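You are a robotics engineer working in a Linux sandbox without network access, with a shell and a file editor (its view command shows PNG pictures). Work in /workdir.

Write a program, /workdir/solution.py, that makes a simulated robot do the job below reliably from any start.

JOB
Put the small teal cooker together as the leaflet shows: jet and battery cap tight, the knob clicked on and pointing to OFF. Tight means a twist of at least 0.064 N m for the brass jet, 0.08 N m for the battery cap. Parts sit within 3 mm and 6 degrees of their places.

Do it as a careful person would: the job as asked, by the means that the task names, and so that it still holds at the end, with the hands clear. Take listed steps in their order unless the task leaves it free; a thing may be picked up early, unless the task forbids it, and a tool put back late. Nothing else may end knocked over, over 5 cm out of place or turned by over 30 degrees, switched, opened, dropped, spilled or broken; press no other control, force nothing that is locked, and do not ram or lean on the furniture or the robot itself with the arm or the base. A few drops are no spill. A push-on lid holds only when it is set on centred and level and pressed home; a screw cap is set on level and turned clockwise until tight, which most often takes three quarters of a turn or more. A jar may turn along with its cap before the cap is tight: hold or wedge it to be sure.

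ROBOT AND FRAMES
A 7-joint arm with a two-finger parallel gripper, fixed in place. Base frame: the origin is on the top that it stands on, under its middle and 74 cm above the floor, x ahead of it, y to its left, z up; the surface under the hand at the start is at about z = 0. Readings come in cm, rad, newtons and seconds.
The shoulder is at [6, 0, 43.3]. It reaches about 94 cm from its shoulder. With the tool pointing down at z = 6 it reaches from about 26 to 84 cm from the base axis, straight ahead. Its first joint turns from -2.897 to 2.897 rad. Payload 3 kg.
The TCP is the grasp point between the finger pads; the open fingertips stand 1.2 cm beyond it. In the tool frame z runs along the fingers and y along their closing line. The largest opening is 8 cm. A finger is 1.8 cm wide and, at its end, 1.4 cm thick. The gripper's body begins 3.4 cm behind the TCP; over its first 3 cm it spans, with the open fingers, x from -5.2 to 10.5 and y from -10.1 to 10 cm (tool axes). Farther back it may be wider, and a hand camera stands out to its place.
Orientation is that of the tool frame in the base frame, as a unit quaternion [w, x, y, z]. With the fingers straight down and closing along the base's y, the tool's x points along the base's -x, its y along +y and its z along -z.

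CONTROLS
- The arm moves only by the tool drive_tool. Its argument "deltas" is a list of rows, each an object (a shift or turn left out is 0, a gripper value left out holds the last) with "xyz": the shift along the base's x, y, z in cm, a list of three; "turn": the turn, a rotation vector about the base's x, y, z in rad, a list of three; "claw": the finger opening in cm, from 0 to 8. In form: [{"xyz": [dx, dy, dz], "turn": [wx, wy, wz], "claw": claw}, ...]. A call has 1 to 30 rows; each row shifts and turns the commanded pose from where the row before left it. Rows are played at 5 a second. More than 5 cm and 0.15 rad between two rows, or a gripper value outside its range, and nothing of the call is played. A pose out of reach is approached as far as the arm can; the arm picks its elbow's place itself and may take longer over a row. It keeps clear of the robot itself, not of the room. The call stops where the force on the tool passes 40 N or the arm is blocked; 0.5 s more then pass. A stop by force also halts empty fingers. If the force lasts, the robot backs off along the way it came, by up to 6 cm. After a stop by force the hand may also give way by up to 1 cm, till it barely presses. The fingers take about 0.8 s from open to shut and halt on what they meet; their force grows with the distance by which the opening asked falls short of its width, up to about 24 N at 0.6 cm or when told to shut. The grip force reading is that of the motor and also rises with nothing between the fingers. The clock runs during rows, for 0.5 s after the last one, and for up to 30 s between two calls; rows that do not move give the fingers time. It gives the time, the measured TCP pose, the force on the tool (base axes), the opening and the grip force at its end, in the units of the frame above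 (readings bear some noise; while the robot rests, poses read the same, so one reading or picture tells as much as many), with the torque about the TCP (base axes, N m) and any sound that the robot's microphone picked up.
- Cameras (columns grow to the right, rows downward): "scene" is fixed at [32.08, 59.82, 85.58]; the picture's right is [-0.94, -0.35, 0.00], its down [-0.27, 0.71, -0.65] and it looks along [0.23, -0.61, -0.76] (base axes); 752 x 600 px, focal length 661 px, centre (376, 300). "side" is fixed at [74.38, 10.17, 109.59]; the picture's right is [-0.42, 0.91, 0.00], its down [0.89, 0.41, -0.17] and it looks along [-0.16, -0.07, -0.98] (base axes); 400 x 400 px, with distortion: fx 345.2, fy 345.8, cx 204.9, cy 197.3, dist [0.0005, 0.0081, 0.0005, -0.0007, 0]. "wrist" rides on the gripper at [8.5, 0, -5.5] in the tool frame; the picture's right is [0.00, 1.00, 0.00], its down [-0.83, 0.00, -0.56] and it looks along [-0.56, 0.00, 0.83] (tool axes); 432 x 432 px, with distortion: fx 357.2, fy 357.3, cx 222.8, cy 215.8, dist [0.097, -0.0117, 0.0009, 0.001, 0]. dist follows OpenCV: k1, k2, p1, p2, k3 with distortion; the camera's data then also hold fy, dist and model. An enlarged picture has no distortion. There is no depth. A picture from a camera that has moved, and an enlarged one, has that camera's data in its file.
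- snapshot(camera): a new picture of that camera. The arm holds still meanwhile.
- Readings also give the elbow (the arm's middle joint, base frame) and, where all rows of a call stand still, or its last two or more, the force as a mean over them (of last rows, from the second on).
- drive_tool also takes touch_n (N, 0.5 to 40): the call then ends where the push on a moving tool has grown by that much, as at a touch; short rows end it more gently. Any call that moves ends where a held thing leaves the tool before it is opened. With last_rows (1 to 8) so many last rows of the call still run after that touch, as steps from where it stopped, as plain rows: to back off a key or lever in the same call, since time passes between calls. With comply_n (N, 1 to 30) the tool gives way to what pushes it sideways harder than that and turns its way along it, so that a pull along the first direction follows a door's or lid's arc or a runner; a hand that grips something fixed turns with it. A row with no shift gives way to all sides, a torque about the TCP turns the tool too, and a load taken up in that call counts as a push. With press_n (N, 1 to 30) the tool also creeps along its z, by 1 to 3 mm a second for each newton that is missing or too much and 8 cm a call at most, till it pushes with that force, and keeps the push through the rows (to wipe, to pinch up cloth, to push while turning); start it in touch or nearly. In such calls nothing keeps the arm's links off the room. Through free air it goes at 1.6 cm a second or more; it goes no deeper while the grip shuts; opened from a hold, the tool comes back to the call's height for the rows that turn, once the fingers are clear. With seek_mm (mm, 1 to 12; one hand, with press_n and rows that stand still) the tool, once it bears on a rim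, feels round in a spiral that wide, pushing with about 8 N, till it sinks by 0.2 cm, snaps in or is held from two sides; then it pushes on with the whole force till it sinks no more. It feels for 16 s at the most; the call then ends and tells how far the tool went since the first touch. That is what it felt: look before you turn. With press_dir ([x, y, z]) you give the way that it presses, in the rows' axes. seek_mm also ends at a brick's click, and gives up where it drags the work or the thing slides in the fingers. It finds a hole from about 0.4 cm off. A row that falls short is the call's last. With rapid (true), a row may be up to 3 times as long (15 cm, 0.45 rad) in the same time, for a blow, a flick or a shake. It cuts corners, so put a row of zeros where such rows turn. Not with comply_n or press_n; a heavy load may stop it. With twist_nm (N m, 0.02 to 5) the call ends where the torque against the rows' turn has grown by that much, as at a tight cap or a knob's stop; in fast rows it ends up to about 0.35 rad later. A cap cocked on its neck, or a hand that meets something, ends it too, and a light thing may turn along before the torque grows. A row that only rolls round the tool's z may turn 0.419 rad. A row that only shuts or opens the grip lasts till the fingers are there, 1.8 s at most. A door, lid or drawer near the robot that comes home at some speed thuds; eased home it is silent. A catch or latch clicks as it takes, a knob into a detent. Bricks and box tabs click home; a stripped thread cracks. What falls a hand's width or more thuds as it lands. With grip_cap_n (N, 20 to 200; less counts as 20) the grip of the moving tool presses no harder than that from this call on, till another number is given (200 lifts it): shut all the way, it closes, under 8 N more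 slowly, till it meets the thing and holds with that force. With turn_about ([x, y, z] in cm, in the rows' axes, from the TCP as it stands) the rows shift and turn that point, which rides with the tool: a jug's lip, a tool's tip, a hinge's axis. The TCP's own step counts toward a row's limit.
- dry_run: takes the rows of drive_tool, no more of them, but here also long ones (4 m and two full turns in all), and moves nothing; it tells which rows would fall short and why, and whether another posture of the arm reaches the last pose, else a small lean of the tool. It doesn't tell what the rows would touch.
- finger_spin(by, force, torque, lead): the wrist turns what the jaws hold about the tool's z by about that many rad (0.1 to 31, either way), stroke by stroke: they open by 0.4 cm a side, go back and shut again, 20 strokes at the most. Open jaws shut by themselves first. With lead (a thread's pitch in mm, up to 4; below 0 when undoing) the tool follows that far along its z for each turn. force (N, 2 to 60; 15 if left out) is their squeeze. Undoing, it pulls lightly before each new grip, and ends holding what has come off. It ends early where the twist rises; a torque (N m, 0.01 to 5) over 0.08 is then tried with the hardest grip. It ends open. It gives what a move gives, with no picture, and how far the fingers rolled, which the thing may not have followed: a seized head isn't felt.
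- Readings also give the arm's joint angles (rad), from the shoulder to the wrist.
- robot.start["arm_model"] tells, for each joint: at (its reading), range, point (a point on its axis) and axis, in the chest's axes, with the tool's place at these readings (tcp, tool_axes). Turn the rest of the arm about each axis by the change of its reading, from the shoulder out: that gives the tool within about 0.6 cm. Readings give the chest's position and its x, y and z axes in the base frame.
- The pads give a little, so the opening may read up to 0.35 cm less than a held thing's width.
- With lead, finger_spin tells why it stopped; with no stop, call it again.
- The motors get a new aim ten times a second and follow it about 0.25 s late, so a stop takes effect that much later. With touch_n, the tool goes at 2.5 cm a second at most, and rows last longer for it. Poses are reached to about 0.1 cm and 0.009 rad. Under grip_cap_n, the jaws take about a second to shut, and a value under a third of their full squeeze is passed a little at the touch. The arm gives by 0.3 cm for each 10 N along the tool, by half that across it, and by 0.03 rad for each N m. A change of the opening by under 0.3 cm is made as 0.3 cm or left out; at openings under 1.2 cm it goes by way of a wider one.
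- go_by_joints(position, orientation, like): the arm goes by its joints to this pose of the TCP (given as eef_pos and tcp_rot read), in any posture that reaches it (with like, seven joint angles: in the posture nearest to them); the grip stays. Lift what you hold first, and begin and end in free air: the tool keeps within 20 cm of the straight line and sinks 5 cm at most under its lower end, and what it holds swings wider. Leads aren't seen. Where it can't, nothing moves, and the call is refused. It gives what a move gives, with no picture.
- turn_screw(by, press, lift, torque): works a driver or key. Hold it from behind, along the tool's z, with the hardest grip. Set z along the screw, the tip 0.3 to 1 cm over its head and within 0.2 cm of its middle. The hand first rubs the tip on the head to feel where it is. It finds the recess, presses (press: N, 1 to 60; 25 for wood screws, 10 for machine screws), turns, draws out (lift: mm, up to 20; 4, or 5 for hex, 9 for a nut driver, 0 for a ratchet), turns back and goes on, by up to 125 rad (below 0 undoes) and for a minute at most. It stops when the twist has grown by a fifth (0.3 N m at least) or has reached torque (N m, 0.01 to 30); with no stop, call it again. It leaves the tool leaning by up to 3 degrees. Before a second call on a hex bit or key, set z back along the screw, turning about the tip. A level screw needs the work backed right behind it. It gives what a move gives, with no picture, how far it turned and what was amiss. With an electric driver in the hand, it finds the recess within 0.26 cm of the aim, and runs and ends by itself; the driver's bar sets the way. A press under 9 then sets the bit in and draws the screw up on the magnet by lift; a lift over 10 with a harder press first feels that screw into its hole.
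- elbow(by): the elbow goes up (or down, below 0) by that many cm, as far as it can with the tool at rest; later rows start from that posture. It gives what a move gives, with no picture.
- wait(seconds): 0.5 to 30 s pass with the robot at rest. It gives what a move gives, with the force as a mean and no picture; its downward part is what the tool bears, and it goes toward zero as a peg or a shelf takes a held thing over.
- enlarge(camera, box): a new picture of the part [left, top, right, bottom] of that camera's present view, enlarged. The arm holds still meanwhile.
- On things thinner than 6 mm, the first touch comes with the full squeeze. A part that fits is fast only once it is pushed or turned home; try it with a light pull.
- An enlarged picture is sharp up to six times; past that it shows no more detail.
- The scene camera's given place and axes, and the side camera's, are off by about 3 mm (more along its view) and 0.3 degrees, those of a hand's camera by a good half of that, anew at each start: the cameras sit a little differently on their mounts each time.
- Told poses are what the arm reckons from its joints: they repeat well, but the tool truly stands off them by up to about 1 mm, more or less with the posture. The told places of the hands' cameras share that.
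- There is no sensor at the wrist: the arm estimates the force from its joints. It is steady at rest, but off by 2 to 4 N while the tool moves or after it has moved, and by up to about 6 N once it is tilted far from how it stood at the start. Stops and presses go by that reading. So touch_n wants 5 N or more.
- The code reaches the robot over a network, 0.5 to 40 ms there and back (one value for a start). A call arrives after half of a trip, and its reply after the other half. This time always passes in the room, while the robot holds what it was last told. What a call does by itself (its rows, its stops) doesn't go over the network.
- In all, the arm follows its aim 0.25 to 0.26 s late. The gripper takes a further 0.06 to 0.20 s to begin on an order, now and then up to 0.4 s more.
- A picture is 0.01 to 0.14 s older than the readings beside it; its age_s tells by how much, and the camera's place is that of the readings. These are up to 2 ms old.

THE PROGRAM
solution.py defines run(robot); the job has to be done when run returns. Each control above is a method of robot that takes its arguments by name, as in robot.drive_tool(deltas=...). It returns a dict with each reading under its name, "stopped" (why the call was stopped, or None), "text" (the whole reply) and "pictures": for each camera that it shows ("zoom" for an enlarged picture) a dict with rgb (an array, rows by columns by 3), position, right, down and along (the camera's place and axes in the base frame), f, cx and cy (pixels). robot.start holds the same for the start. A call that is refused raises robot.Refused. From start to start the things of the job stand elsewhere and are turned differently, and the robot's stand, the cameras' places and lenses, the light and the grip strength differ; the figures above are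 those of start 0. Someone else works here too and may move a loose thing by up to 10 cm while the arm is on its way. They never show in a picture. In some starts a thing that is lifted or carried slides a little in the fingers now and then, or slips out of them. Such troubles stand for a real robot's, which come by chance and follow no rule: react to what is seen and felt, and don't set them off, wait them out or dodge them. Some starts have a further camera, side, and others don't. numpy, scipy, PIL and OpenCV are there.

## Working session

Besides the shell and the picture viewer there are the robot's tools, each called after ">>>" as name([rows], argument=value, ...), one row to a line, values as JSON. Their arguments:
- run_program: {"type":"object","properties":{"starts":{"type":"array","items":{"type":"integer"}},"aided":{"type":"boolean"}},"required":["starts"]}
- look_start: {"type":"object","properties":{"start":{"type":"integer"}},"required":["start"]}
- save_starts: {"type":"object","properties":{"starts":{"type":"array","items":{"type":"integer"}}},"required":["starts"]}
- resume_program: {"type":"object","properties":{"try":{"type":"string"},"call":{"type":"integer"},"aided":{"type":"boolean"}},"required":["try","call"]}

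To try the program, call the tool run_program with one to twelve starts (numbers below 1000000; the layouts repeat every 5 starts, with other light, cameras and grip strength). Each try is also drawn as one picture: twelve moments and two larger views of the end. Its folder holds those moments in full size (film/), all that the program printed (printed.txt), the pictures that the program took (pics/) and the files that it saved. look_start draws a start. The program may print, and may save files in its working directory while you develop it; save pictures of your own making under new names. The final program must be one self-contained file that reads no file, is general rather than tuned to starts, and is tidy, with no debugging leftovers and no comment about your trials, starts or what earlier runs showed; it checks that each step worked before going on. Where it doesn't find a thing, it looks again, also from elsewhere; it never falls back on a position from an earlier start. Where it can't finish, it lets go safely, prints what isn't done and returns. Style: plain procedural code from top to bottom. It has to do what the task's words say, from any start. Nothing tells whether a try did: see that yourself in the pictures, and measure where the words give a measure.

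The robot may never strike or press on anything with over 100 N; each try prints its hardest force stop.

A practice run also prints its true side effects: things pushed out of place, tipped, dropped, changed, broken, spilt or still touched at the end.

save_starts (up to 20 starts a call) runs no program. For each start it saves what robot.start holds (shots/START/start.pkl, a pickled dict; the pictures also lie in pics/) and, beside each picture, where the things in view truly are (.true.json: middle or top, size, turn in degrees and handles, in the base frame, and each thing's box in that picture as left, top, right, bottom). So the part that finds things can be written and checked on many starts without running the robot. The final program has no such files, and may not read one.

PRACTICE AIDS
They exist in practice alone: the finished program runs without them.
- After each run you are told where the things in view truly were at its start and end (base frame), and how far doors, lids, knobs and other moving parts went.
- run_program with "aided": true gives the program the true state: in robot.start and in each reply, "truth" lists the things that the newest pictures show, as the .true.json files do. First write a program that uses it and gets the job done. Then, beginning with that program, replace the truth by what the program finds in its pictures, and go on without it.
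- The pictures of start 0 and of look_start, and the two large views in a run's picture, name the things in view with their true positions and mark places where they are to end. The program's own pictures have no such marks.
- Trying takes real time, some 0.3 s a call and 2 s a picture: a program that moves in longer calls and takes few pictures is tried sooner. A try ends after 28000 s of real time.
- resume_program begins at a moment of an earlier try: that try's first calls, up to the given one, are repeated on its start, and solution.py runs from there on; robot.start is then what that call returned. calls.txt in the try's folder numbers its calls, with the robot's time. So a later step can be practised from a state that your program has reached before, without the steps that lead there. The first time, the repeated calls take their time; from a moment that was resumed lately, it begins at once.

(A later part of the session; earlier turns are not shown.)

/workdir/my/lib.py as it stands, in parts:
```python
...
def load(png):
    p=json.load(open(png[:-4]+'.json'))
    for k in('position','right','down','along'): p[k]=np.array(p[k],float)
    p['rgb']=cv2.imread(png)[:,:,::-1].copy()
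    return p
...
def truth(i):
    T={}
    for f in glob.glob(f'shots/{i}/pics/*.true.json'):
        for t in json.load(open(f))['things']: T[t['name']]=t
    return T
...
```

View /workdir/my/m.png

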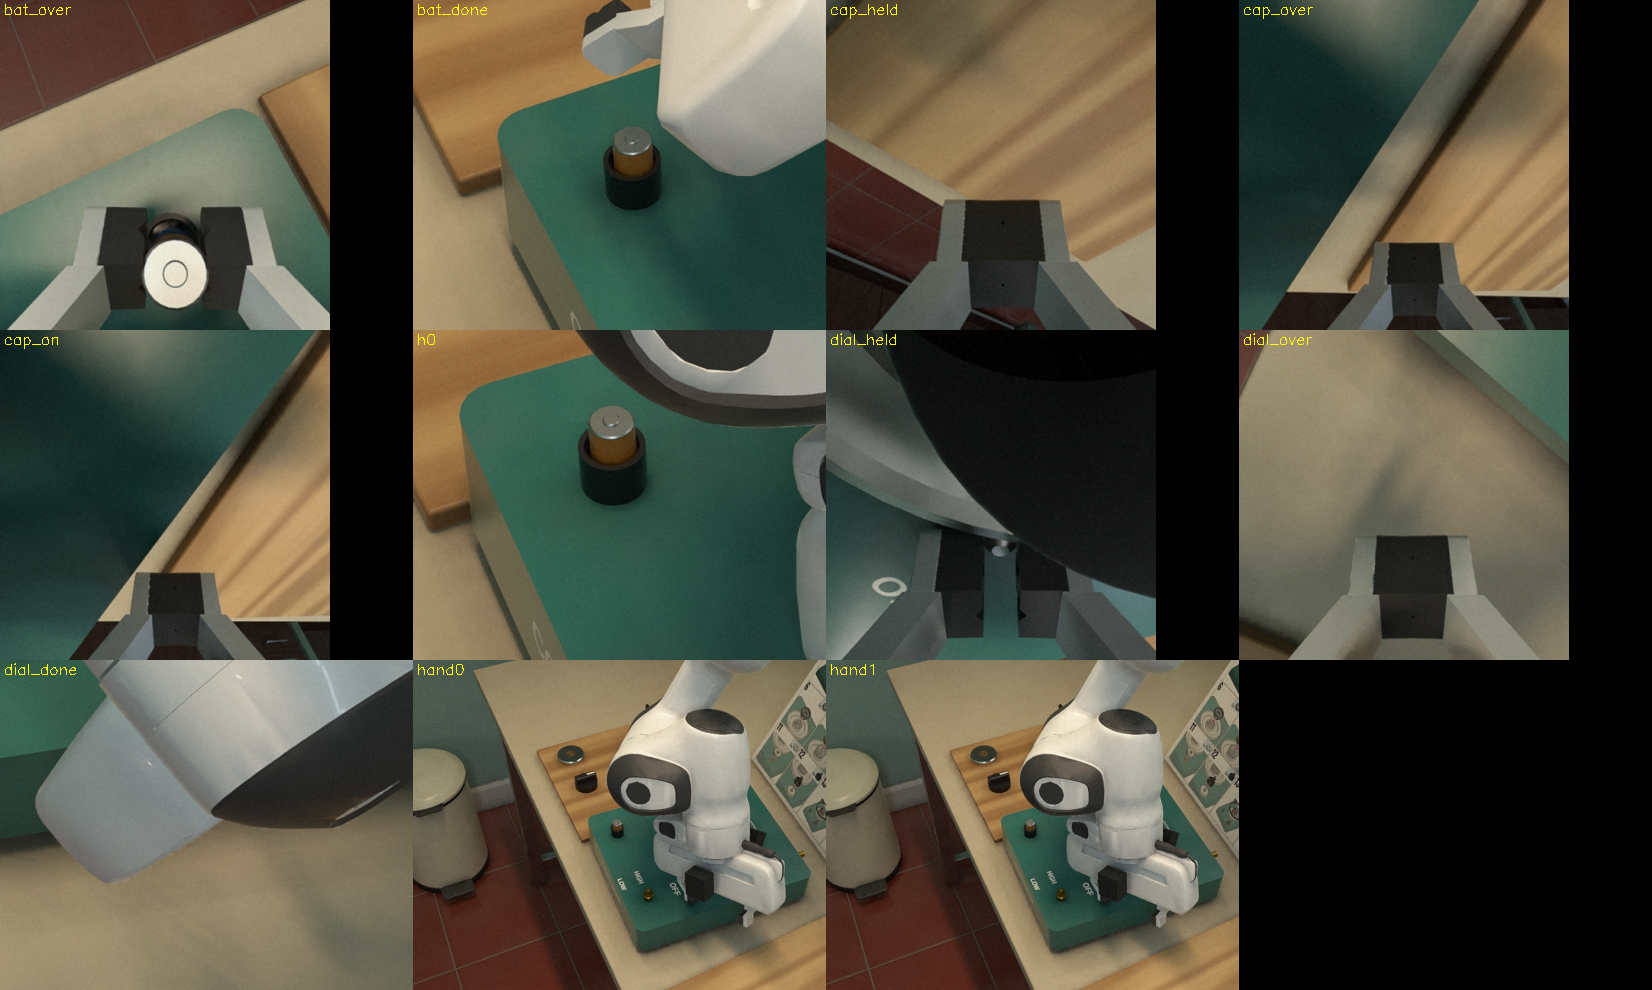

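```bash
cd /workdir; ls; ls my runs; cat my/base.py
```

```text
my
pics
runs
shots
solution.py
start0
my:
base.py
cal0.npy
e1.py
lib.py
m.png
m2.png
meas.py
meas2.py
meas3.py
meas4.py
show.sh
t.py
v.py

runs:
002_start1
003_start1
004_start0
005_start0
006_start0
007_start0
008_start0
009_start0
010_start0
011_start0
012_start0
013_start0
import numpy as np, cv2, pickle
from scipy.spatial.transform import Rotation as Rot
def rot_of(r):
    w,x,y,z=r['tcp_rot']; return Rot.from_quat([x,y,z,w]).as_matrix()
def quat(R):
    x,y,z,w=Rot.from_matrix(R).as_quat(); return [float(w),float(x),float(y),float(z)]
def tool(yaw,lean=0.0):
    """yaw (deg): heading of the camera side (tool x); lean>0: the tip swings towards the camera side"""
    a=np.radians(yaw)
    x=np.array([np.cos(a),np.sin(a),0]); z=np.array([0,0,-1.]); y=np.cross(z,x)
    return np.column_stack([x,y,z])@Rot.from_rotvec([0,np.radians(lean),0]).as_matrix()
S={}
def note(r):
    S['r']=r; S['p']=np.array(r['eef_pos']); S['R']=rot_of(r); S['cp']=S['p'].copy(); S['cR']=S['R'].copy(); return r
def rows_to(p,R,step=4.0,ang=0.14):
    d=np.asarray(p,float)-S['cp']; w=Rot.from_matrix(R@S['cR'].T).as_rotvec()
    n=max(1,int(np.ceil(max(np.linalg.norm(d)/step,np.linalg.norm(w)/ang))))
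    return [{'xyz':(d/n).tolist(),'turn':(w/n).tolist()} for _ in range(n)]
def move(robot,p,R=None,claw=None,step=4.0,**kw):
    R=S['cR'] if R is None else R
    rows=rows_to(p,R,step)
    if claw is not None: rows[0]['claw']=claw
    for k in range(0,len(rows),30):
        r=note(robot.drive_tool(deltas=rows[k:k+30],**kw))
        if r['stopped']: log('STOP',brief(r)); return r
    believe(p,R)
    return r
def believe(p,R):
    if np.linalg.norm(S['p']-p)<0.15: S['cp']=np.asarray(p)*0.7+0.3*S['p']; S['cR']=Rot.from_rotvec(0.3*Rot.from_matrix(S['R']@R.T).as_rotvec()).as_matrix()@R
    else: log('OFF',err(p,R))
def dry(robot,p,R):
    d=np.asarray(p,float)-S['p']; w=Rot.from_matrix(R@S['R'].T).as_rotvec()
    return robot.dry_run(deltas=[{'xyz':d.tolist(),'turn':w.tolist()}])
def jgo(robot,p,R,like=None):
    kw={} if like is None else {'like':list(map(float,like))}
    return note(robot.go_by_joints(position=list(map(float,p)),orientation=quat(R),**kw))
def err(p,R):
    return np.round(S['p']-p,2), np.round(Rot.from_matrix(S['R']@R.T).as_rotvec(),3)
import builtins
LOG=open('log.txt','a')
def log(*a): builtins.print(*a,file=LOG,flush=True)
def proj(p,P):
    d=np.asarray(P,float)-p['position']
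    z=d@p['along']; x=d@p['right']/z; y=d@p['down']/z
    if 'dist' in p:
        k1,k2,p1,p2,k3=p['dist']; r2=x*x+y*y; s=1+k1*r2+k2*r2*r2+k3*r2**3
        x,y=x*s+2*p1*x*y+p2*(r2+2*x*x), y*s+p1*(r2+2*y*y)+2*p2*x*y
    return np.stack([x*p['f']+p['cx'],y*p.get('fy',p['f'])+p['cy']],-1)
CAM=np.array([8.5,0,-5.5]); ALONG=np.array([-0.5626,0,0.8267])
def wrist_now(robot):
    w=robot.start['pictures']['wrist']; R0=rot_of(robot.start); p0=np.array(robot.start['eef_pos'])
    M=S['R']@R0.T
    q=dict(w); q['position']=S['p']+M@(w['position']-p0)
    for k in('right','down','along'): q[k]=M@w[k]
    return q
def zoom(robot,P,half,name=None):
    q=wrist_now(robot); uv=proj(q,P); d=(np.asarray(P)-q['position'])@q['along']
    h=min(216,max(36,half/d*q['f']))
    c=np.clip(uv,h,432-h)
    r=robot.enlarge(camera='wrist',box=[int(c[0]-h),int(c[1]-h),int(c[0]+h),int(c[1]+h)])
    p=r['pictures']['zoom']
    if name:
        p=dict(p); p['tcp']=S['p'].copy(); p['R']=S['R'].copy(); pickle.dump(p,open(name+'.pkl','wb'))
    return p
def view_pose(P,d,yaw,lean):
    R=tool(yaw,lean); return np.asarray(P,float)-R@(CAM+d*ALONG),R
def arm_init(start):
    m=start['arm_model']
    S['arm']=dict(at=np.array(m['at']),lo=np.array(m['range'])[:,0],hi=np.array(m['range'])[:,1],pt=np.array(m['point'])+np.array(start['chest position']),ax=np.array([a/np.linalg.norm(a) for a in np.array(m['axis'])]),tcp=np.array(m['tcp'])+np.array(start['chest position']),R=Rot.from_matrix(np.array(m['tool_axes']).T).as_matrix())
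def fk(q):
    A=S['arm']; M=np.eye(3); t=np.zeros(3); pts=[]; axs=[]
    Rs=Rot.from_rotvec(A['ax']*(np.asarray(q)-A['at'])[:,None]).as_matrix()
    for i in range(7):
        pts.append(M@A['pt'][i]+t); axs.append(M@A['ax'][i])
        t=t+M@(A['pt'][i]-Rs[i]@A['pt'][i]); M=M@Rs[i]
    return M@A['tcp']+t,M@A['R'],np.array(pts),np.array(axs)
def ik(p,R,q=None):
    A=S['arm']
    if q is None:
        w=np.asarray(p)-R[:,2]*20
        az=np.arctan2(w[1],w[0]-6)
        x=R[:,0]; y=R[:,1]; rel=np.arctan2(-y[0],y[1])
        j7=az-rel; j7=(j7+3.93)%(2*np.pi)-3.93
        q=np.array([az,0.3,0,2.0,0,1.0,j7])
    q=np.clip(np.array(q,float),A['lo'],A['hi'])
    for it in range(60):
        P,M,pts,axs=fk(q)
        e=np.r_[(p-P)/30,Rot.from_matrix(R@M.T).as_rotvec()]
        J=np.vstack([np.cross(axs,P-pts).T/30,axs.T])
        Ji=J.T@np.linalg.inv(J@J.T+1e-4*np.eye(6))
        g=np.zeros(7); g[2]=-q[2]*0.3*(it<45)
        dq=Ji@e+(np.eye(7)-Ji@J)@g
        dq*=min(1,0.4/(np.abs(dq).max()+1e-9))
        q=np.clip(q+dq,A['lo'],A['hi'])
    return q,np.linalg.norm(e[:3])*30,np.linalg.norm(e[3:]),np.minimum(q-A['lo'],A['hi']-q).min()
def travel(robot,p,R,zmin=0,claw=None):
    q0=ik(S['cp'],S['cR'])[0]; q1,e1,e2,m=ik(np.asarray(p,float),R)
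    if e1>0.1: log('UNREACHABLE',p); return None
    poses=[]
    for s in np.linspace(0,1,200)[1:]:
        P,M=fk(q0+(q1-q0)*s)[:2]; P[2]=max(P[2],min(zmin,S['p'][2]+s*150,p[2]+(1-s)*150)); poses.append((P,M))
    poses[-1]=(np.asarray(p,float),R)
    rows=[]; a,A=S['cp'],S['cR']
    for k,(P,M) in enumerate(poses):
        w=Rot.from_matrix(M@A.T).as_rotvec()
        if k==len(poses)-1 or np.linalg.norm(P-a)>3 or np.linalg.norm(w)>0.11:
            rows.append({'xyz':(P-a).tolist(),'turn':w.tolist()}); a,A=P,M
    if claw is not None: rows[0]['claw']=claw
    for k in range(0,len(rows),30):
        r=note(robot.drive_tool(deltas=rows[k:k+30]))
        if r['stopped']: log('STOP',brief(r)); return r
    believe(p,R)
    return r
def brief(r):
    return '; '.join(l for l in r['text'].split('\n') if not l.startswith(('chest','elbow','joints allow','tcp_rot')))
def things(robot):
    r=robot.snapshot(camera='scene'); return {t['name']:t for t in r['truth']}
def rows(robot,deltas,**kw):
    r=note(robot.drive_tool(deltas=deltas,**kw)); log('   ',kw,brief(r)); return r
def down(robot,dz,step=0.3,**kw):
    n=int(np.ceil(abs(dz)/step)); return rows(robot,[{'xyz':[0,0,-dz/n]}]*n,**kw)
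def grip(robot,c,**kw): return rows(robot,[{'claw':c},{}],**kw)
def settle(robot,p,R):
    for k in range(3):
        r=move(robot,p,R); log('   settle',err(p,R))
        if np.linalg.norm(S['p']-p)<0.035: break
def szoom(robot,P,half,name):
    q=robot.start['pictures']['scene']; uv=proj(q,P); h=half/((np.asarray(P)-q['position'])@q['along'])*q['f']
    r=robot.enlarge(camera='scene',box=[int(uv[0]-h),int(uv[1]-h),int(uv[0]+h),int(uv[1]+h)])
    pickle.dump(r['pictures']['zoom'],open(name+'.pkl','wb'))
    return {t['name']:t for t in r['truth']}
def sh(T,n): log('   TRUTH',n,{k:v for k,v in T.get(n,{}).items() if k not in('name','size')})

Z=np.array([0,0,1.])

def where(robot,full):
    for cam in('wrist','scene'):
        for t in robot.snapshot(camera=cam)['truth']:
            if t['name']==full: return np.array(t['centre'][:2])
def pick(robot,name,full,xy,h,R,op,z0=1.0):
    for k in range(3):
        P=np.array([xy[0],xy[1],z0+h])
        travel(robot,P+6*Z,R,zmin=14,claw=op)
        move(robot,P+1.5*Z,R); move(robot,P,R,step=0.4,touch_n=6); cp,cR=S['cp'],S['cR']
        w=where(robot,full)
        if np.linalg.norm(w-xy)<0.3: break
        log('moved',w); move(robot,P+6*Z,R); xy=where(robot,full)
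    grip(robot,0); S['cp'],S['cR']=cp,cR
    move(robot,P+4*Z,R,step=1); r=robot.wait(seconds=1); log(name,'held',brief(r)); zoom(robot,S['p']-Z*0.7,4 if name not in('dish','rest') else 9,name+'_held')
def place(robot,name,full,xy,seat,h,R,op,clear=4,**kw):
    P=np.array([xy[0],xy[1],seat+h])
    travel(robot,P+(clear+3)*Z,R,zmin=14); move(robot,P+clear*Z,R); zoom(robot,S['p']-Z*2.5,5,name+'_over')
    r=move(robot,P-0.5*Z,R,step=0.15,touch_n=6); log(name,'seat',S['p'][2]-h)
    grip(robot,op); move(robot,S['p']+7*Z,R); sh(szoom(robot,P,6,name+'_done'),full)
def resume(robot,n=0):
    note(robot.start); s0=pickle.load(open('/workdir/shots/%d/start.pkl'%n,'rb')); arm_init(s0); robot.start=s0
```

```bash
cd /workdir; cat my/lib.py my/v.py my/show.sh my/meas.py; cat my/e1.py
```

```text
import json,pickle,glob,numpy as np,cv2
def load(png):
    p=json.load(open(png[:-4]+'.json'))
    for k in('position','right','down','along'): p[k]=np.array(p[k],float)
    p['rgb']=cv2.imread(png)[:,:,::-1].copy()
    return p
def proj(p,P):
    d=np.asarray(P,float)-p['position']
    z=d@p['along']; x=d@p['right']/z; y=d@p['down']/z
    if 'dist' in p:
        k1,k2,p1,p2,k3=p['dist']; r2=x*x+y*y; s=1+k1*r2+k2*r2*r2+k3*r2**3
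        x,y=x*s+2*p1*x*y+p2*(r2+2*x*x), y*s+p1*(r2+2*y*y)+2*p2*x*y
    return np.stack([x*p['f']+p['cx'],y*p.get('fy',p['f'])+p['cy']],-1)
def ortho(p,z,x0,x1,y0,y1,res):
    xs=np.arange(x0,x1,res); ys=np.arange(y1,y0,-res)
    X,Y=np.meshgrid(xs,ys); P=np.stack([X,Y,np.full_like(X,z)],-1)
    uv=proj(p,P).astype(np.float32)
    return cv2.remap(p['rgb'],uv[...,0],uv[...,1],cv2.INTER_LINEAR)
def truth(i):
    T={}
    for f in glob.glob(f'shots/{i}/pics/*.true.json'):
        for t in json.load(open(f))['things']: T[t['name']]=t
    return T
def save(name,rgb): cv2.imwrite(name,np.ascontiguousarray(rgb[:,:,::-1]))
def grid(ims,n):
    ims=list(ims)
    h=max(i.shape[0] for i in ims); w=max(i.shape[1] for i in ims)
    ims=[np.pad(i,((0,h-i.shape[0]),(0,w-i.shape[1]),(0,0))) for i in ims]
    while len(ims)%n: ims.append(ims[0]*0)
    return np.vstack([np.hstack(ims[k:k+n]) for k in range(0,len(ims),n)])
import sys; sys.path.insert(0,'my')
from lib import *
d=sys.argv[1]; n=int(sys.argv[2]); ims=[]; import os; W=int(os.environ.get('W',330))
for k in sys.argv[3:]:
    if k.isdigit():
        f=glob.glob(f'{d}/pics/{int(k):03d}_*.png')[0]; im=load(f)['rgb']
    else: im=pickle.load(open(f'{d}/{k}.pkl','rb'))['rgb'].copy()
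    im=cv2.resize(im,(im.shape[1]*W//im.shape[0],W),interpolation=cv2.INTER_AREA)
    cv2.putText(im,k,(3,14),0,0.5,(255,255,0),1); ims.append(im)
save('my/m.png',grid(ims,n))
d=$(ls -d runs/* | tail -1); echo $d; sed -e 's/ft_torque: \[[^]]*\];//; s/the commanded pose now.*//; s/the force on the tool changed by as much as was asked/TOUCH/; s/mean force: \[[^]]*\];//' $d/log.txt | if [ -z "$J" ]; then sed 's/joint angles: \[[^]]*\]//'; else cat; fi | cut -c1-${C:-330}; date
if [ -n "$1" ]; then python3 my/v.py $d "$@"; fi
import sys; sys.path.insert(0,'my')
from lib import *
from scipy.ndimage import map_coordinates, maximum_filter
from scipy.optimize import minimize
def grad(p,s=1.0):
    im=np.sqrt(p['rgb'].astype(np.float32)+4); im=cv2.GaussianBlur(im,(0,0),s)
    gx=cv2.Sobel(im,cv2.CV_32F,1,0)/8; gy=cv2.Sobel(im,cv2.CV_32F,0,1)/8
    return np.dstack([(gx*gx).sum(2),(gx*gy).sum(2),(gy*gy).sum(2)])
A=np.linspace(0,2*np.pi,180,endpoint=False)
def cs(p,G,c,r,z,A=A,cap=0.25):
    r=np.atleast_1d(r)[:,None]
    P=np.stack([c[0]+r*np.cos(A),c[1]+r*np.sin(A),z+0*r*A],-1)
    T=np.stack([-np.sin(A),np.cos(A),0*A],-1)
    u=proj(p,P); t=proj(p,P+0.01*T)-u; t/=np.linalg.norm(t,axis=-1,keepdims=True)
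    g=[map_coordinates(G[...,k],[u[...,1]-.5,u[...,0]-.5],order=1) for k in range(3)]
    nx,ny=t[...,1],-t[...,0]
    n=np.sqrt(np.maximum(0,g[0]*nx*nx+2*g[1]*nx*ny+g[2]*ny*ny)); tt=np.sqrt(np.maximum(0,g[0]+g[2]-n*n))
    return ((n-tt)/(n+cap)).mean(1)
def fit(p,c,r,z,free_r=True):
    best=None
    G=grad(p,3)
    for dx in np.arange(-.5,.51,.06):
        for dy in np.arange(-.5,.51,.06):
            s=cs(p,G,[c[0]+dx,c[1]+dy],r,z)[0]
            if best is None or s>best[0]: best=(s,c[0]+dx,c[1]+dy)
    x=np.array([best[1],best[2],r])
    for s in (2,1):
        G=grad(p,s)
        x=minimize(lambda x:-cs(p,G,x,x[2] if free_r else r,z)[0],x,method='Nelder-Mead',options=dict(initial_simplex=np.vstack([x,x+0.02*np.eye(3)]),xatol=1e-3)).x
    return x
if __name__=='__main__':
    T=truth(0)
    L=[('tube','mixing tube',1.25,5.2),('collar','copper air collar',2.15,2.4),('ring','brass flame ring',2.9,2.7),('disc','black burner disc',2.8,2.2),('cup','burner cup',2.9,3.1),('dish','spill dish',7.35,2.6),('cap','battery cap',1.44,3.7),('battery','spark battery',.62,5.9),('jet','brass jet',.33,2.7),('knob','pointer knob',2.1,2.3),('dial','chrome dial ring',2.5,1.9),('rest','black pot rest',8.2,1.9)]
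    for k,n,r,z in L:
        f=glob.glob(f'runs/00[56]_start0/{k}_top.pkl')[0]; p=pickle.load(open(f,'rb'))
        x=fit(p,T[n]['centre'],r,z); G=grad(p)
        rs=np.arange(0.1,max(r*1.8,2.3) if r<4 else r*1.1,0.005); s=cs(p,G,x,rs,z)
        pk=[(round(rs[i],3),round(s[i],2)) for i in range(1,len(rs)-1) if s[i]==s[max(0,i-6):i+7].max() and s[i]>0.15]
        print(k,np.round(x[:2]-T[n]['centre'][:2],2),'camz %.2f'%p['position'][2],'z',z,' '.join('%.3f(%.2f)'%q for q in pk))
def run(robot):
    resume(robot)
    BT=[63.25,-4.61]; ST=[53.24,5.15]; B=[48.62,-9.63]
    move(robot,[30,11,18],tool(180,50))
    R=tool(90,50)
    travel(robot,[45,0,22],tool(180,30)); travel(robot,[BT[0],BT[1],18],tool(20,50),zmin=20); log(brief(S['r']))
    R=tool(20,50)
    place(robot,'bat','spark battery',BT,4.0,4.0,R,2.6,clear=4.5)
    # cap
    R=tool(190,28); pick(robot,'cap','battery cap',[20,16],2.3,R,5)
    place(robot,'cap0','battery cap',[40,14],1.0,2.3,R,5,clear=2)
    R=tool(180); xy=where(robot,'battery cap'); pick(robot,'cap2','battery cap',xy,2.3,R,5)
    P=np.array([*BT,0]); travel(robot,P+15*Z,R,zmin=15); move(robot,P+12*Z,R); zoom(robot,P+9*Z,4,'cap_over')
    move(robot,P+8*Z,R,step=0.15,touch_n=6); log('cap seat',S['p'][2]-2.3); zoom(robot,P+8*Z,4,'cap_on')
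    for k in range(3):
        r=note(robot.finger_spin(by=20,force=15,torque=0.13,lead=2.0)); log(brief(r))
        sh(szoom(robot,P+8*Z,5,'h%d'%k),'battery cap')
        if r['stopped']: break
    move(robot,S['p']+8*Z)
    # hand shape
    sc=robot.start['pictures']['scene']
    for k,yaw in enumerate((170,80)):
        travel(robot,[55,12,20],tool(yaw),claw=8); szoom(robot,[55,12,30],19,'hand%d'%k); pickle.dump((S['p'],S['R']),open('hp%d.pkl'%k,'wb'))
    # dial
    R=tool(-18,28); pick(robot,'dial','chrome dial ring',[83.05,-25.66],1.6,R,7.2); log(brief(S['r']))
    move(robot,[78,-22,16],R)
    place(robot,'dial','chrome dial ring',ST,6.2,1.6,R,6.6,clear=3); log(brief(S['r']))
```

View /workdir/start0/pics/000_scene.png

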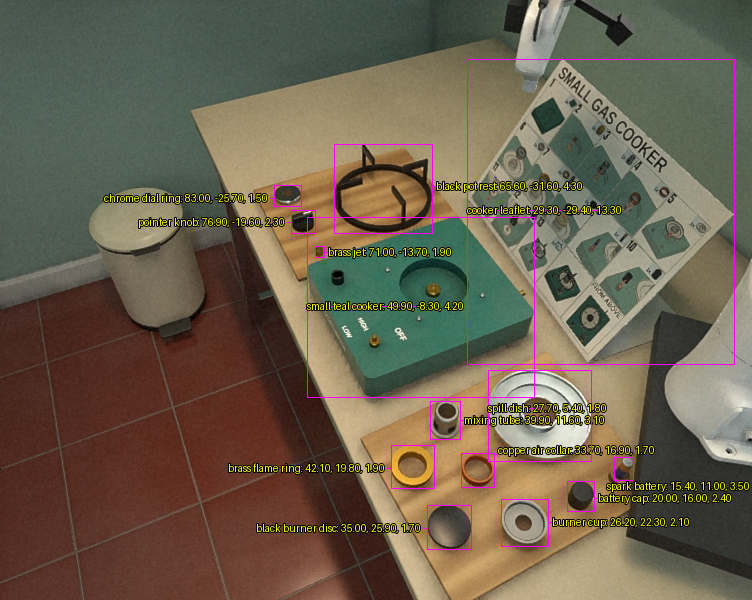

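```bash
cd /workdir; python3 - <<'E'
import pickle,numpy as np,json,glob
s=pickle.load(open('shots/0/start.pkl','rb'))
print(s.keys()); print(s['text']); print(s['arm_model'])
import sys; sys.path.insert(0,'my')
from lib import *
for i in range(5):
    T=truth(i); print(i)
    for k,t in T.items(): print('  ',k,{a:b for a,b in t.items() if a not in('name','box')})
E
```

```text
dict_keys(['stopped', 'text', 'time_s', 'eef_pos', 'tcp_rot', 'contact_force', 'ft_torque', 'opening', 'grip_force', 'joint angles', 'elbow', 'chest position', 'chest axes', 'pictures', 'arm_model'])
time_s: 0.0
eef_pos: [41.03, -25.93, 37.54]
tcp_rot: [0.0, -0.001, 1.0, -0.001]
contact_force: [0.0, 0.0, 0.0]
ft_torque: [0.0, 0.0, 0.0]
opening: 8.0
grip_force: 0.1
joint angles: [0.161, -0.37, -0.784, 2.505, -0.325, 0.93, -0.389]
elbow: [1.0, -6.7, 74.9]
chest position: [0.01, -0.0, 43.29]
chest axes: [[1.0, 0.0004, 0.0], [-0.0004, 1.0, 0.0], [0.0, 0.0, 1.0]]
{'at': [0.16127, -0.37001, -0.78313, 2.50455, -0.32463, 0.93044, -0.38938], 'range': [[-2.86234, 2.86234], [-1.72788, 1.72788], [-2.86234, 2.86234], [0.10472, 3.03687], [-2.86234, 2.86234], [-0.57596, 3.12414], [-3.64774, 2.07694]], 'point': [[6.0, 0.0, 0.0], [6.0, 0.0, 0.0], [-5.28, -1.84, 29.46], [1.03, -6.7, 31.58], [32.86, -22.59, 14.93], [32.86, -22.59, 14.93], [41.01, -25.94, 4.24]], 'axis': [[0.0, 0.0, 1.0], [-0.1606, 0.987, 0.0], [-0.357, -0.0581, 0.9323], [0.5353, 0.8052, 0.2552], [0.7423, -0.3044, -0.5969], [0.3788, 0.9255, -0.0008], [0.0003, -0.001, -1.0]], 'slides': [False, False, False, False, False, False, False], 'tcp': [41.01, -25.95, -5.76], 'tool_axes': [[-1.0, -0.0009, -0.0003], [-0.0009, 1.0, -0.001], [0.0003, -0.001, -1.0]]}
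0
   small teal cooker {'centre': [49.9, -8.3, 4.2], 'size': [25.0, 31.3, 8.3], 'yaw': 136.0, 'tilt': 0, 'foot_top_z': [0.0, 8.3]}
   mixing tube {'centre': [39.9, 11.6, 3.1], 'size': [4.3, 4.3, 4.2], 'yaw': 138.0, 'tilt': 0, 'foot_top_z': [1.0, 5.2]}
   copper air collar {'centre': [33.7, 16.9, 1.7], 'size': [4.3, 4.3, 1.4], 'yaw': 138.0, 'tilt': 0, 'foot_top_z': [1.0, 2.4]}
   spill dish {'centre': [27.7, 5.4, 1.8], 'size': [14.7, 14.7, 1.6], 'yaw': 138.0, 'tilt': 0, 'foot_top_z': [1.0, 2.6]}
   burner cup {'centre': [26.2, 22.3, 2.1], 'size': [5.8, 5.8, 2.1], 'yaw': 138.0, 'tilt': 0, 'foot_top_z': [1.0, 3.1]}
   brass flame ring {'centre': [42.1, 19.8, 1.9], 'size': [5.8, 5.8, 1.7], 'yaw': 138.0, 'tilt': 0, 'foot_top_z': [1.0, 2.7]}
   black burner disc {'centre': [35.0, 25.9, 1.7], 'size': [5.6, 5.6, 1.4], 'yaw': 138.0, 'tilt': 0, 'foot_top_z': [1.0, 2.5]}
   black pot rest {'centre': [65.6, -31.6, 4.3], 'size': [18.9, 18.9, 6.6], 'yaw': 135.0, 'tilt': 0, 'foot_top_z': [1.0, 7.6]}
   spark battery {'centre': [15.4, 11.0, 3.5], 'size': [1.4, 1.4, 5.0], 'yaw': 138.0, 'tilt': 0, 'foot_top_z': [1.0, 6.0]}
   chrome dial ring {'centre': [83.0, -25.7, 1.5], 'size': [5.2, 5.2, 0.9], 'yaw': 135.0, 'tilt': 0, 'foot_top_z': [1.0, 1.9]}
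   brass jet {'centre': [71.0, -13.7, 1.9], 'size': [1.6, 1.6, 1.7], 'yaw': 135.0, 'tilt': 0, 'foot_top_z': [1.0, 2.7]}
   battery cap {'centre': [20.0, 16.0, 2.4], 'size': [3.0, 3.0, 2.8], 'yaw': 138.0, 'tilt': 0, 'foot_top_z': [1.0, 3.8]}
   pointer knob {'centre': [76.9, -19.6, 2.3], 'size': [4.3, 4.3, 2.6], 'yaw': 135.0, 'tilt': 0, 'foot_top_z': [1.0, 3.7]}
   cooker leaflet {'centre': [29.3, -29.4, 13.3], 'size': [42.0, 19.3, 26.5], 'yaw': 132.0, 'tilt': 0, 'foot_top_z': [0.0, 26.5]}
1
   small teal cooker {'centre': [28.3, -40.1, 4.2], 'size': [25.0, 31.3, 8.3], 'yaw': 87.0, 'tilt': 0, 'foot_top_z': [0.0, 8.3]}
   mixing tube {'centre': [33.9, -20.9, 3.1], 'size': [4.3, 4.3, 4.2], 'yaw': 90.0, 'tilt': 0, 'foot_top_z': [1.0, 5.2]}
   copper air collar {'centre': [33.7, -12.7, 1.7], 'size': [4.3, 4.3, 1.4], 'yaw': 90.0, 'tilt': 0, 'foot_top_z': [1.0, 2.4]}
   spill dish {'centre': [21.1, -16.0, 1.8], 'size': [14.7, 14.7, 1.6], 'yaw': 90.0, 'tilt': 0, 'foot_top_z': [1.0, 2.6]}
   burner cup {'centre': [32.6, -3.6, 2.1], 'size': [5.8, 5.8, 2.1], 'yaw': 90.0, 'tilt': 0, 'foot_top_z': [1.0, 3.1]}
   brass flame ring {'centre': [41.5, -17.0, 1.9], 'size': [5.8, 5.8, 1.7], 'yaw': 90.0, 'tilt': 0, 'foot_top_z': [1.0, 2.7]}
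   black burner disc {'centre': [41.3, -7.6, 1.7], 'size': [5.6, 5.6, 1.4], 'yaw': 90.0, 'tilt': 0, 'foot_top_z': [1.0, 2.5]}
   black pot rest {'centre': [23.2, -68.2, 4.3], 'size': [18.9, 18.9, 6.6], 'yaw': 90.0, 'tilt': 0, 'foot_top_z': [1.0, 7.6]}
   spark battery {'centre': [17.0, -3.2, 3.5], 'size': [1.4, 1.4, 5.0], 'yaw': 90.0, 'tilt': 0, 'foot_top_z': [1.0, 6.0]}
   chrome dial ring {'centre': [39.8, -76.3, 1.5], 'size': [5.2, 5.2, 0.9], 'yaw': 90.0, 'tilt': 0, 'foot_top_z': [1.0, 1.9]}
   brass jet {'centre': [39.6, -59.3, 1.9], 'size': [1.6, 1.6, 1.7], 'yaw': 90.0, 'tilt': 0, 'foot_top_z': [1.0, 2.7]}
   battery cap {'centre': [23.8, -3.1, 2.4], 'size': [3.0, 3.0, 2.8], 'yaw': 90.0, 'tilt': 0, 'foot_top_z': [1.0, 3.8]}
   pointer knob {'centre': [39.7, -67.6, 2.3], 'size': [4.3, 4.3, 2.6], 'yaw': 90.0, 'tilt': 0, 'foot_top_z': [1.0, 3.7]}
   cooker parts board {'centre': [29.1, -11.9, 1.1], 'size': [26.0, 33.0, 2.2], 'yaw': 90.0, 'tilt': 0, 'foot_top_z': [0.0, 2.2]}
2
   small teal cooker {'centre': [49.1, -7.9, 4.2], 'size': [25.0, 31.3, 8.3], 'yaw': 136.0, 'tilt': 0, 'foot_top_z': [0.0, 8.3]}
   mixing tube {'centre': [39.8, 11.4, 3.1], 'size': [4.3, 4.3, 4.2], 'yaw': 139.0, 'tilt': 0, 'foot_top_z': [1.0, 5.2]}
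   copper air collar {'centre': [33.5, 16.7, 1.7], 'size': [4.3, 4.3, 1.4], 'yaw': 139.0, 'tilt': 0, 'foot_top_z': [1.0, 2.4]}
   spill dish {'centre': [27.6, 5.1, 1.8], 'size': [14.7, 14.7, 1.6], 'yaw': 139.0, 'tilt': 0, 'foot_top_z': [1.0, 2.6]}
   burner cup {'centre': [26.0, 21.9, 2.1], 'size': [5.8, 5.8, 2.1], 'yaw': 139.0, 'tilt': 0, 'foot_top_z': [1.0, 3.1]}
   brass flame ring {'centre': [41.9, 19.6, 1.9], 'size': [5.8, 5.8, 1.7], 'yaw': 139.0, 'tilt': 0, 'foot_top_z': [1.0, 2.7]}
   black burner disc {'centre': [34.7, 25.7, 1.7], 'size': [5.6, 5.6, 1.4], 'yaw': 139.0, 'tilt': 0, 'foot_top_z': [1.0, 2.5]}
   black pot rest {'centre': [65.9, -30.9, 4.3], 'size': [18.9, 18.9, 6.6], 'yaw': 136.0, 'tilt': 0, 'foot_top_z': [1.0, 7.6]}
   spark battery {'centre': [15.4, 10.5, 3.5], 'size': [1.4, 1.4, 5.0], 'yaw': 139.0, 'tilt': 0, 'foot_top_z': [1.0, 6.0]}
   chrome dial ring {'centre': [83.3, -24.8, 1.5], 'size': [5.2, 5.2, 0.9], 'yaw': 136.0, 'tilt': 0, 'foot_top_z': [1.0, 1.9]}
   brass jet {'centre': [71.2, -12.9, 1.9], 'size': [1.6, 1.6, 1.7], 'yaw': 136.0, 'tilt': 0, 'foot_top_z': [1.0, 2.7]}
   battery cap {'centre': [19.8, 15.6, 2.4], 'size': [3.0, 3.0, 2.8], 'yaw': 139.0, 'tilt': 0, 'foot_top_z': [1.0, 3.8]}
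   pointer knob {'centre': [77.1, -18.7, 2.3], 'size': [4.3, 4.3, 2.6], 'yaw': 136.0, 'tilt': 0, 'foot_top_z': [1.0, 3.7]}
   cooker parts board {'centre': [29.9, 13.7, 1.1], 'size': [26.0, 33.0, 2.2], 'yaw': 139.0, 'tilt': 0, 'foot_top_z': [0.0, 2.2]}
3
   small teal cooker {'centre': [49.8, -6.2, 4.2], 'size': [25.0, 31.3, 8.3], 'yaw': 140.0, 'tilt': 0, 'foot_top_z': [0.0, 8.3]}
   mixing tube {'centre': [39.6, 11.2, 3.1], 'size': [4.3, 4.3, 4.2], 'yaw': 134.0, 'tilt': 0, 'foot_top_z': [1.0, 5.2]}
   copper air collar {'centre': [33.7, 17.0, 1.7], 'size': [4.3, 4.3, 1.4], 'yaw': 134.0, 'tilt': 0, 'foot_top_z': [1.0, 2.4]}
   spill dish {'centre': [26.9, 5.9, 1.8], 'size': [14.7, 14.7, 1.6], 'yaw': 134.0, 'tilt': 0, 'foot_top_z': [1.0, 2.6]}
   burner cup {'centre': [26.7, 22.8, 2.1], 'size': [5.8, 5.8, 2.1], 'yaw': 134.0, 'tilt': 0, 'foot_top_z': [1.0, 3.1]}
   brass flame ring {'centre': [42.4, 19.2, 1.9], 'size': [5.8, 5.8, 1.7], 'yaw': 134.0, 'tilt': 0, 'foot_top_z': [1.0, 2.7]}
   black burner disc {'centre': [35.8, 25.8, 1.7], 'size': [5.6, 5.6, 1.4], 'yaw': 134.0, 'tilt': 0, 'foot_top_z': [1.0, 2.5]}
   black pot rest {'centre': [66.0, -31.4, 4.3], 'size': [18.9, 18.9, 6.6], 'yaw': 134.0, 'tilt': 0, 'foot_top_z': [1.0, 7.6]}
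   spark battery {'centre': [15.1, 12.4, 3.5], 'size': [1.4, 1.4, 5.0], 'yaw': 134.0, 'tilt': 0, 'foot_top_z': [1.0, 6.0]}
   chrome dial ring {'centre': [83.6, -25.8, 1.5], 'size': [5.2, 5.2, 0.9], 'yaw': 134.0, 'tilt': 0, 'foot_top_z': [1.0, 1.9]}
   brass jet {'centre': [71.8, -13.6, 1.9], 'size': [1.6, 1.6, 1.7], 'yaw': 134.0, 'tilt': 0, 'foot_top_z': [1.0, 2.7]}
   battery cap {'centre': [20.0, 17.1, 2.4], 'size': [3.0, 3.0, 2.8], 'yaw': 134.0, 'tilt': 0, 'foot_top_z': [1.0, 3.8]}
   pointer knob {'centre': [77.6, -19.6, 2.3], 'size': [4.3, 4.3, 2.6], 'yaw': 134.0, 'tilt': 0, 'foot_top_z': [1.0, 3.7]}
   cooker leaflet {'centre': [26.3, -29.8, 13.3], 'size': [42.0, 19.3, 26.5], 'yaw': 130.0, 'tilt': 0, 'foot_top_z': [0.0, 26.5]}
4
   small teal cooker {'centre': [28.6, -39.1, 4.2], 'size': [25.0, 31.3, 8.3], 'yaw': 89.0, 'tilt': 0, 'foot_top_z': [0.0, 8.3]}
   mixing tube {'centre': [35.5, -19.5, 3.1], 'size': [4.3, 4.3, 4.2], 'yaw': 91.0, 'tilt': 0, 'foot_top_z': [1.0, 5.2]}
   copper air collar {'centre': [35.1, -11.3, 1.7], 'size': [4.3, 4.3, 1.4], 'yaw': 91.0, 'tilt': 0, 'foot_top_z': [1.0, 2.4]}
   spill dish {'centre': [22.6, -14.7, 1.8], 'size': [14.7, 14.7, 1.6], 'yaw': 91.0, 'tilt': 0, 'foot_top_z': [1.0, 2.6]}
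   burner cup {'centre': [34.0, -2.2, 2.1], 'size': [5.8, 5.8, 2.1], 'yaw': 91.0, 'tilt': 0, 'foot_top_z': [1.0, 3.1]}
   brass flame ring {'centre': [43.0, -15.5, 1.9], 'size': [5.8, 5.8, 1.7], 'yaw': 91.0, 'tilt': 0, 'foot_top_z': [1.0, 2.7]}
   black burner disc {'centre': [42.6, -6.1, 1.7], 'size': [5.6, 5.6, 1.4], 'yaw': 91.0, 'tilt': 0, 'foot_top_z': [1.0, 2.5]}
   black pot rest {'centre': [23.5, -67.2, 4.3], 'size': [18.9, 18.9, 6.6], 'yaw': 90.0, 'tilt': 0, 'foot_top_z': [1.0, 7.6]}
   spark battery {'centre': [18.4, -1.9, 3.5], 'size': [1.4, 1.4, 5.0], 'yaw': 91.0, 'tilt': 0, 'foot_top_z': [1.0, 6.0]}
   chrome dial ring {'centre': [40.0, -75.3, 1.5], 'size': [5.2, 5.2, 0.9], 'yaw': 90.0, 'tilt': 0, 'foot_top_z': [1.0, 1.9]}
   brass jet {'centre': [39.9, -58.3, 1.9], 'size': [1.6, 1.6, 1.7], 'yaw': 90.0, 'tilt': 0, 'foot_top_z': [1.0, 2.7]}
   battery cap {'centre': [25.2, -1.8, 2.4], 'size': [3.0, 3.0, 2.8], 'yaw': 91.0, 'tilt': 0, 'foot_top_z': [1.0, 3.8]}
   pointer knob {'centre': [39.9, -66.6, 2.3], 'size': [4.3, 4.3, 2.6], 'yaw': 90.0, 'tilt': 0, 'foot_top_z': [1.0, 3.7]}
   cooker parts board {'centre': [30.5, -10.5, 1.1], 'size': [26.0, 33.0, 2.2], 'yaw': 91.0, 'tilt': 0, 'foot_top_z': [0.0, 2.2]}
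```

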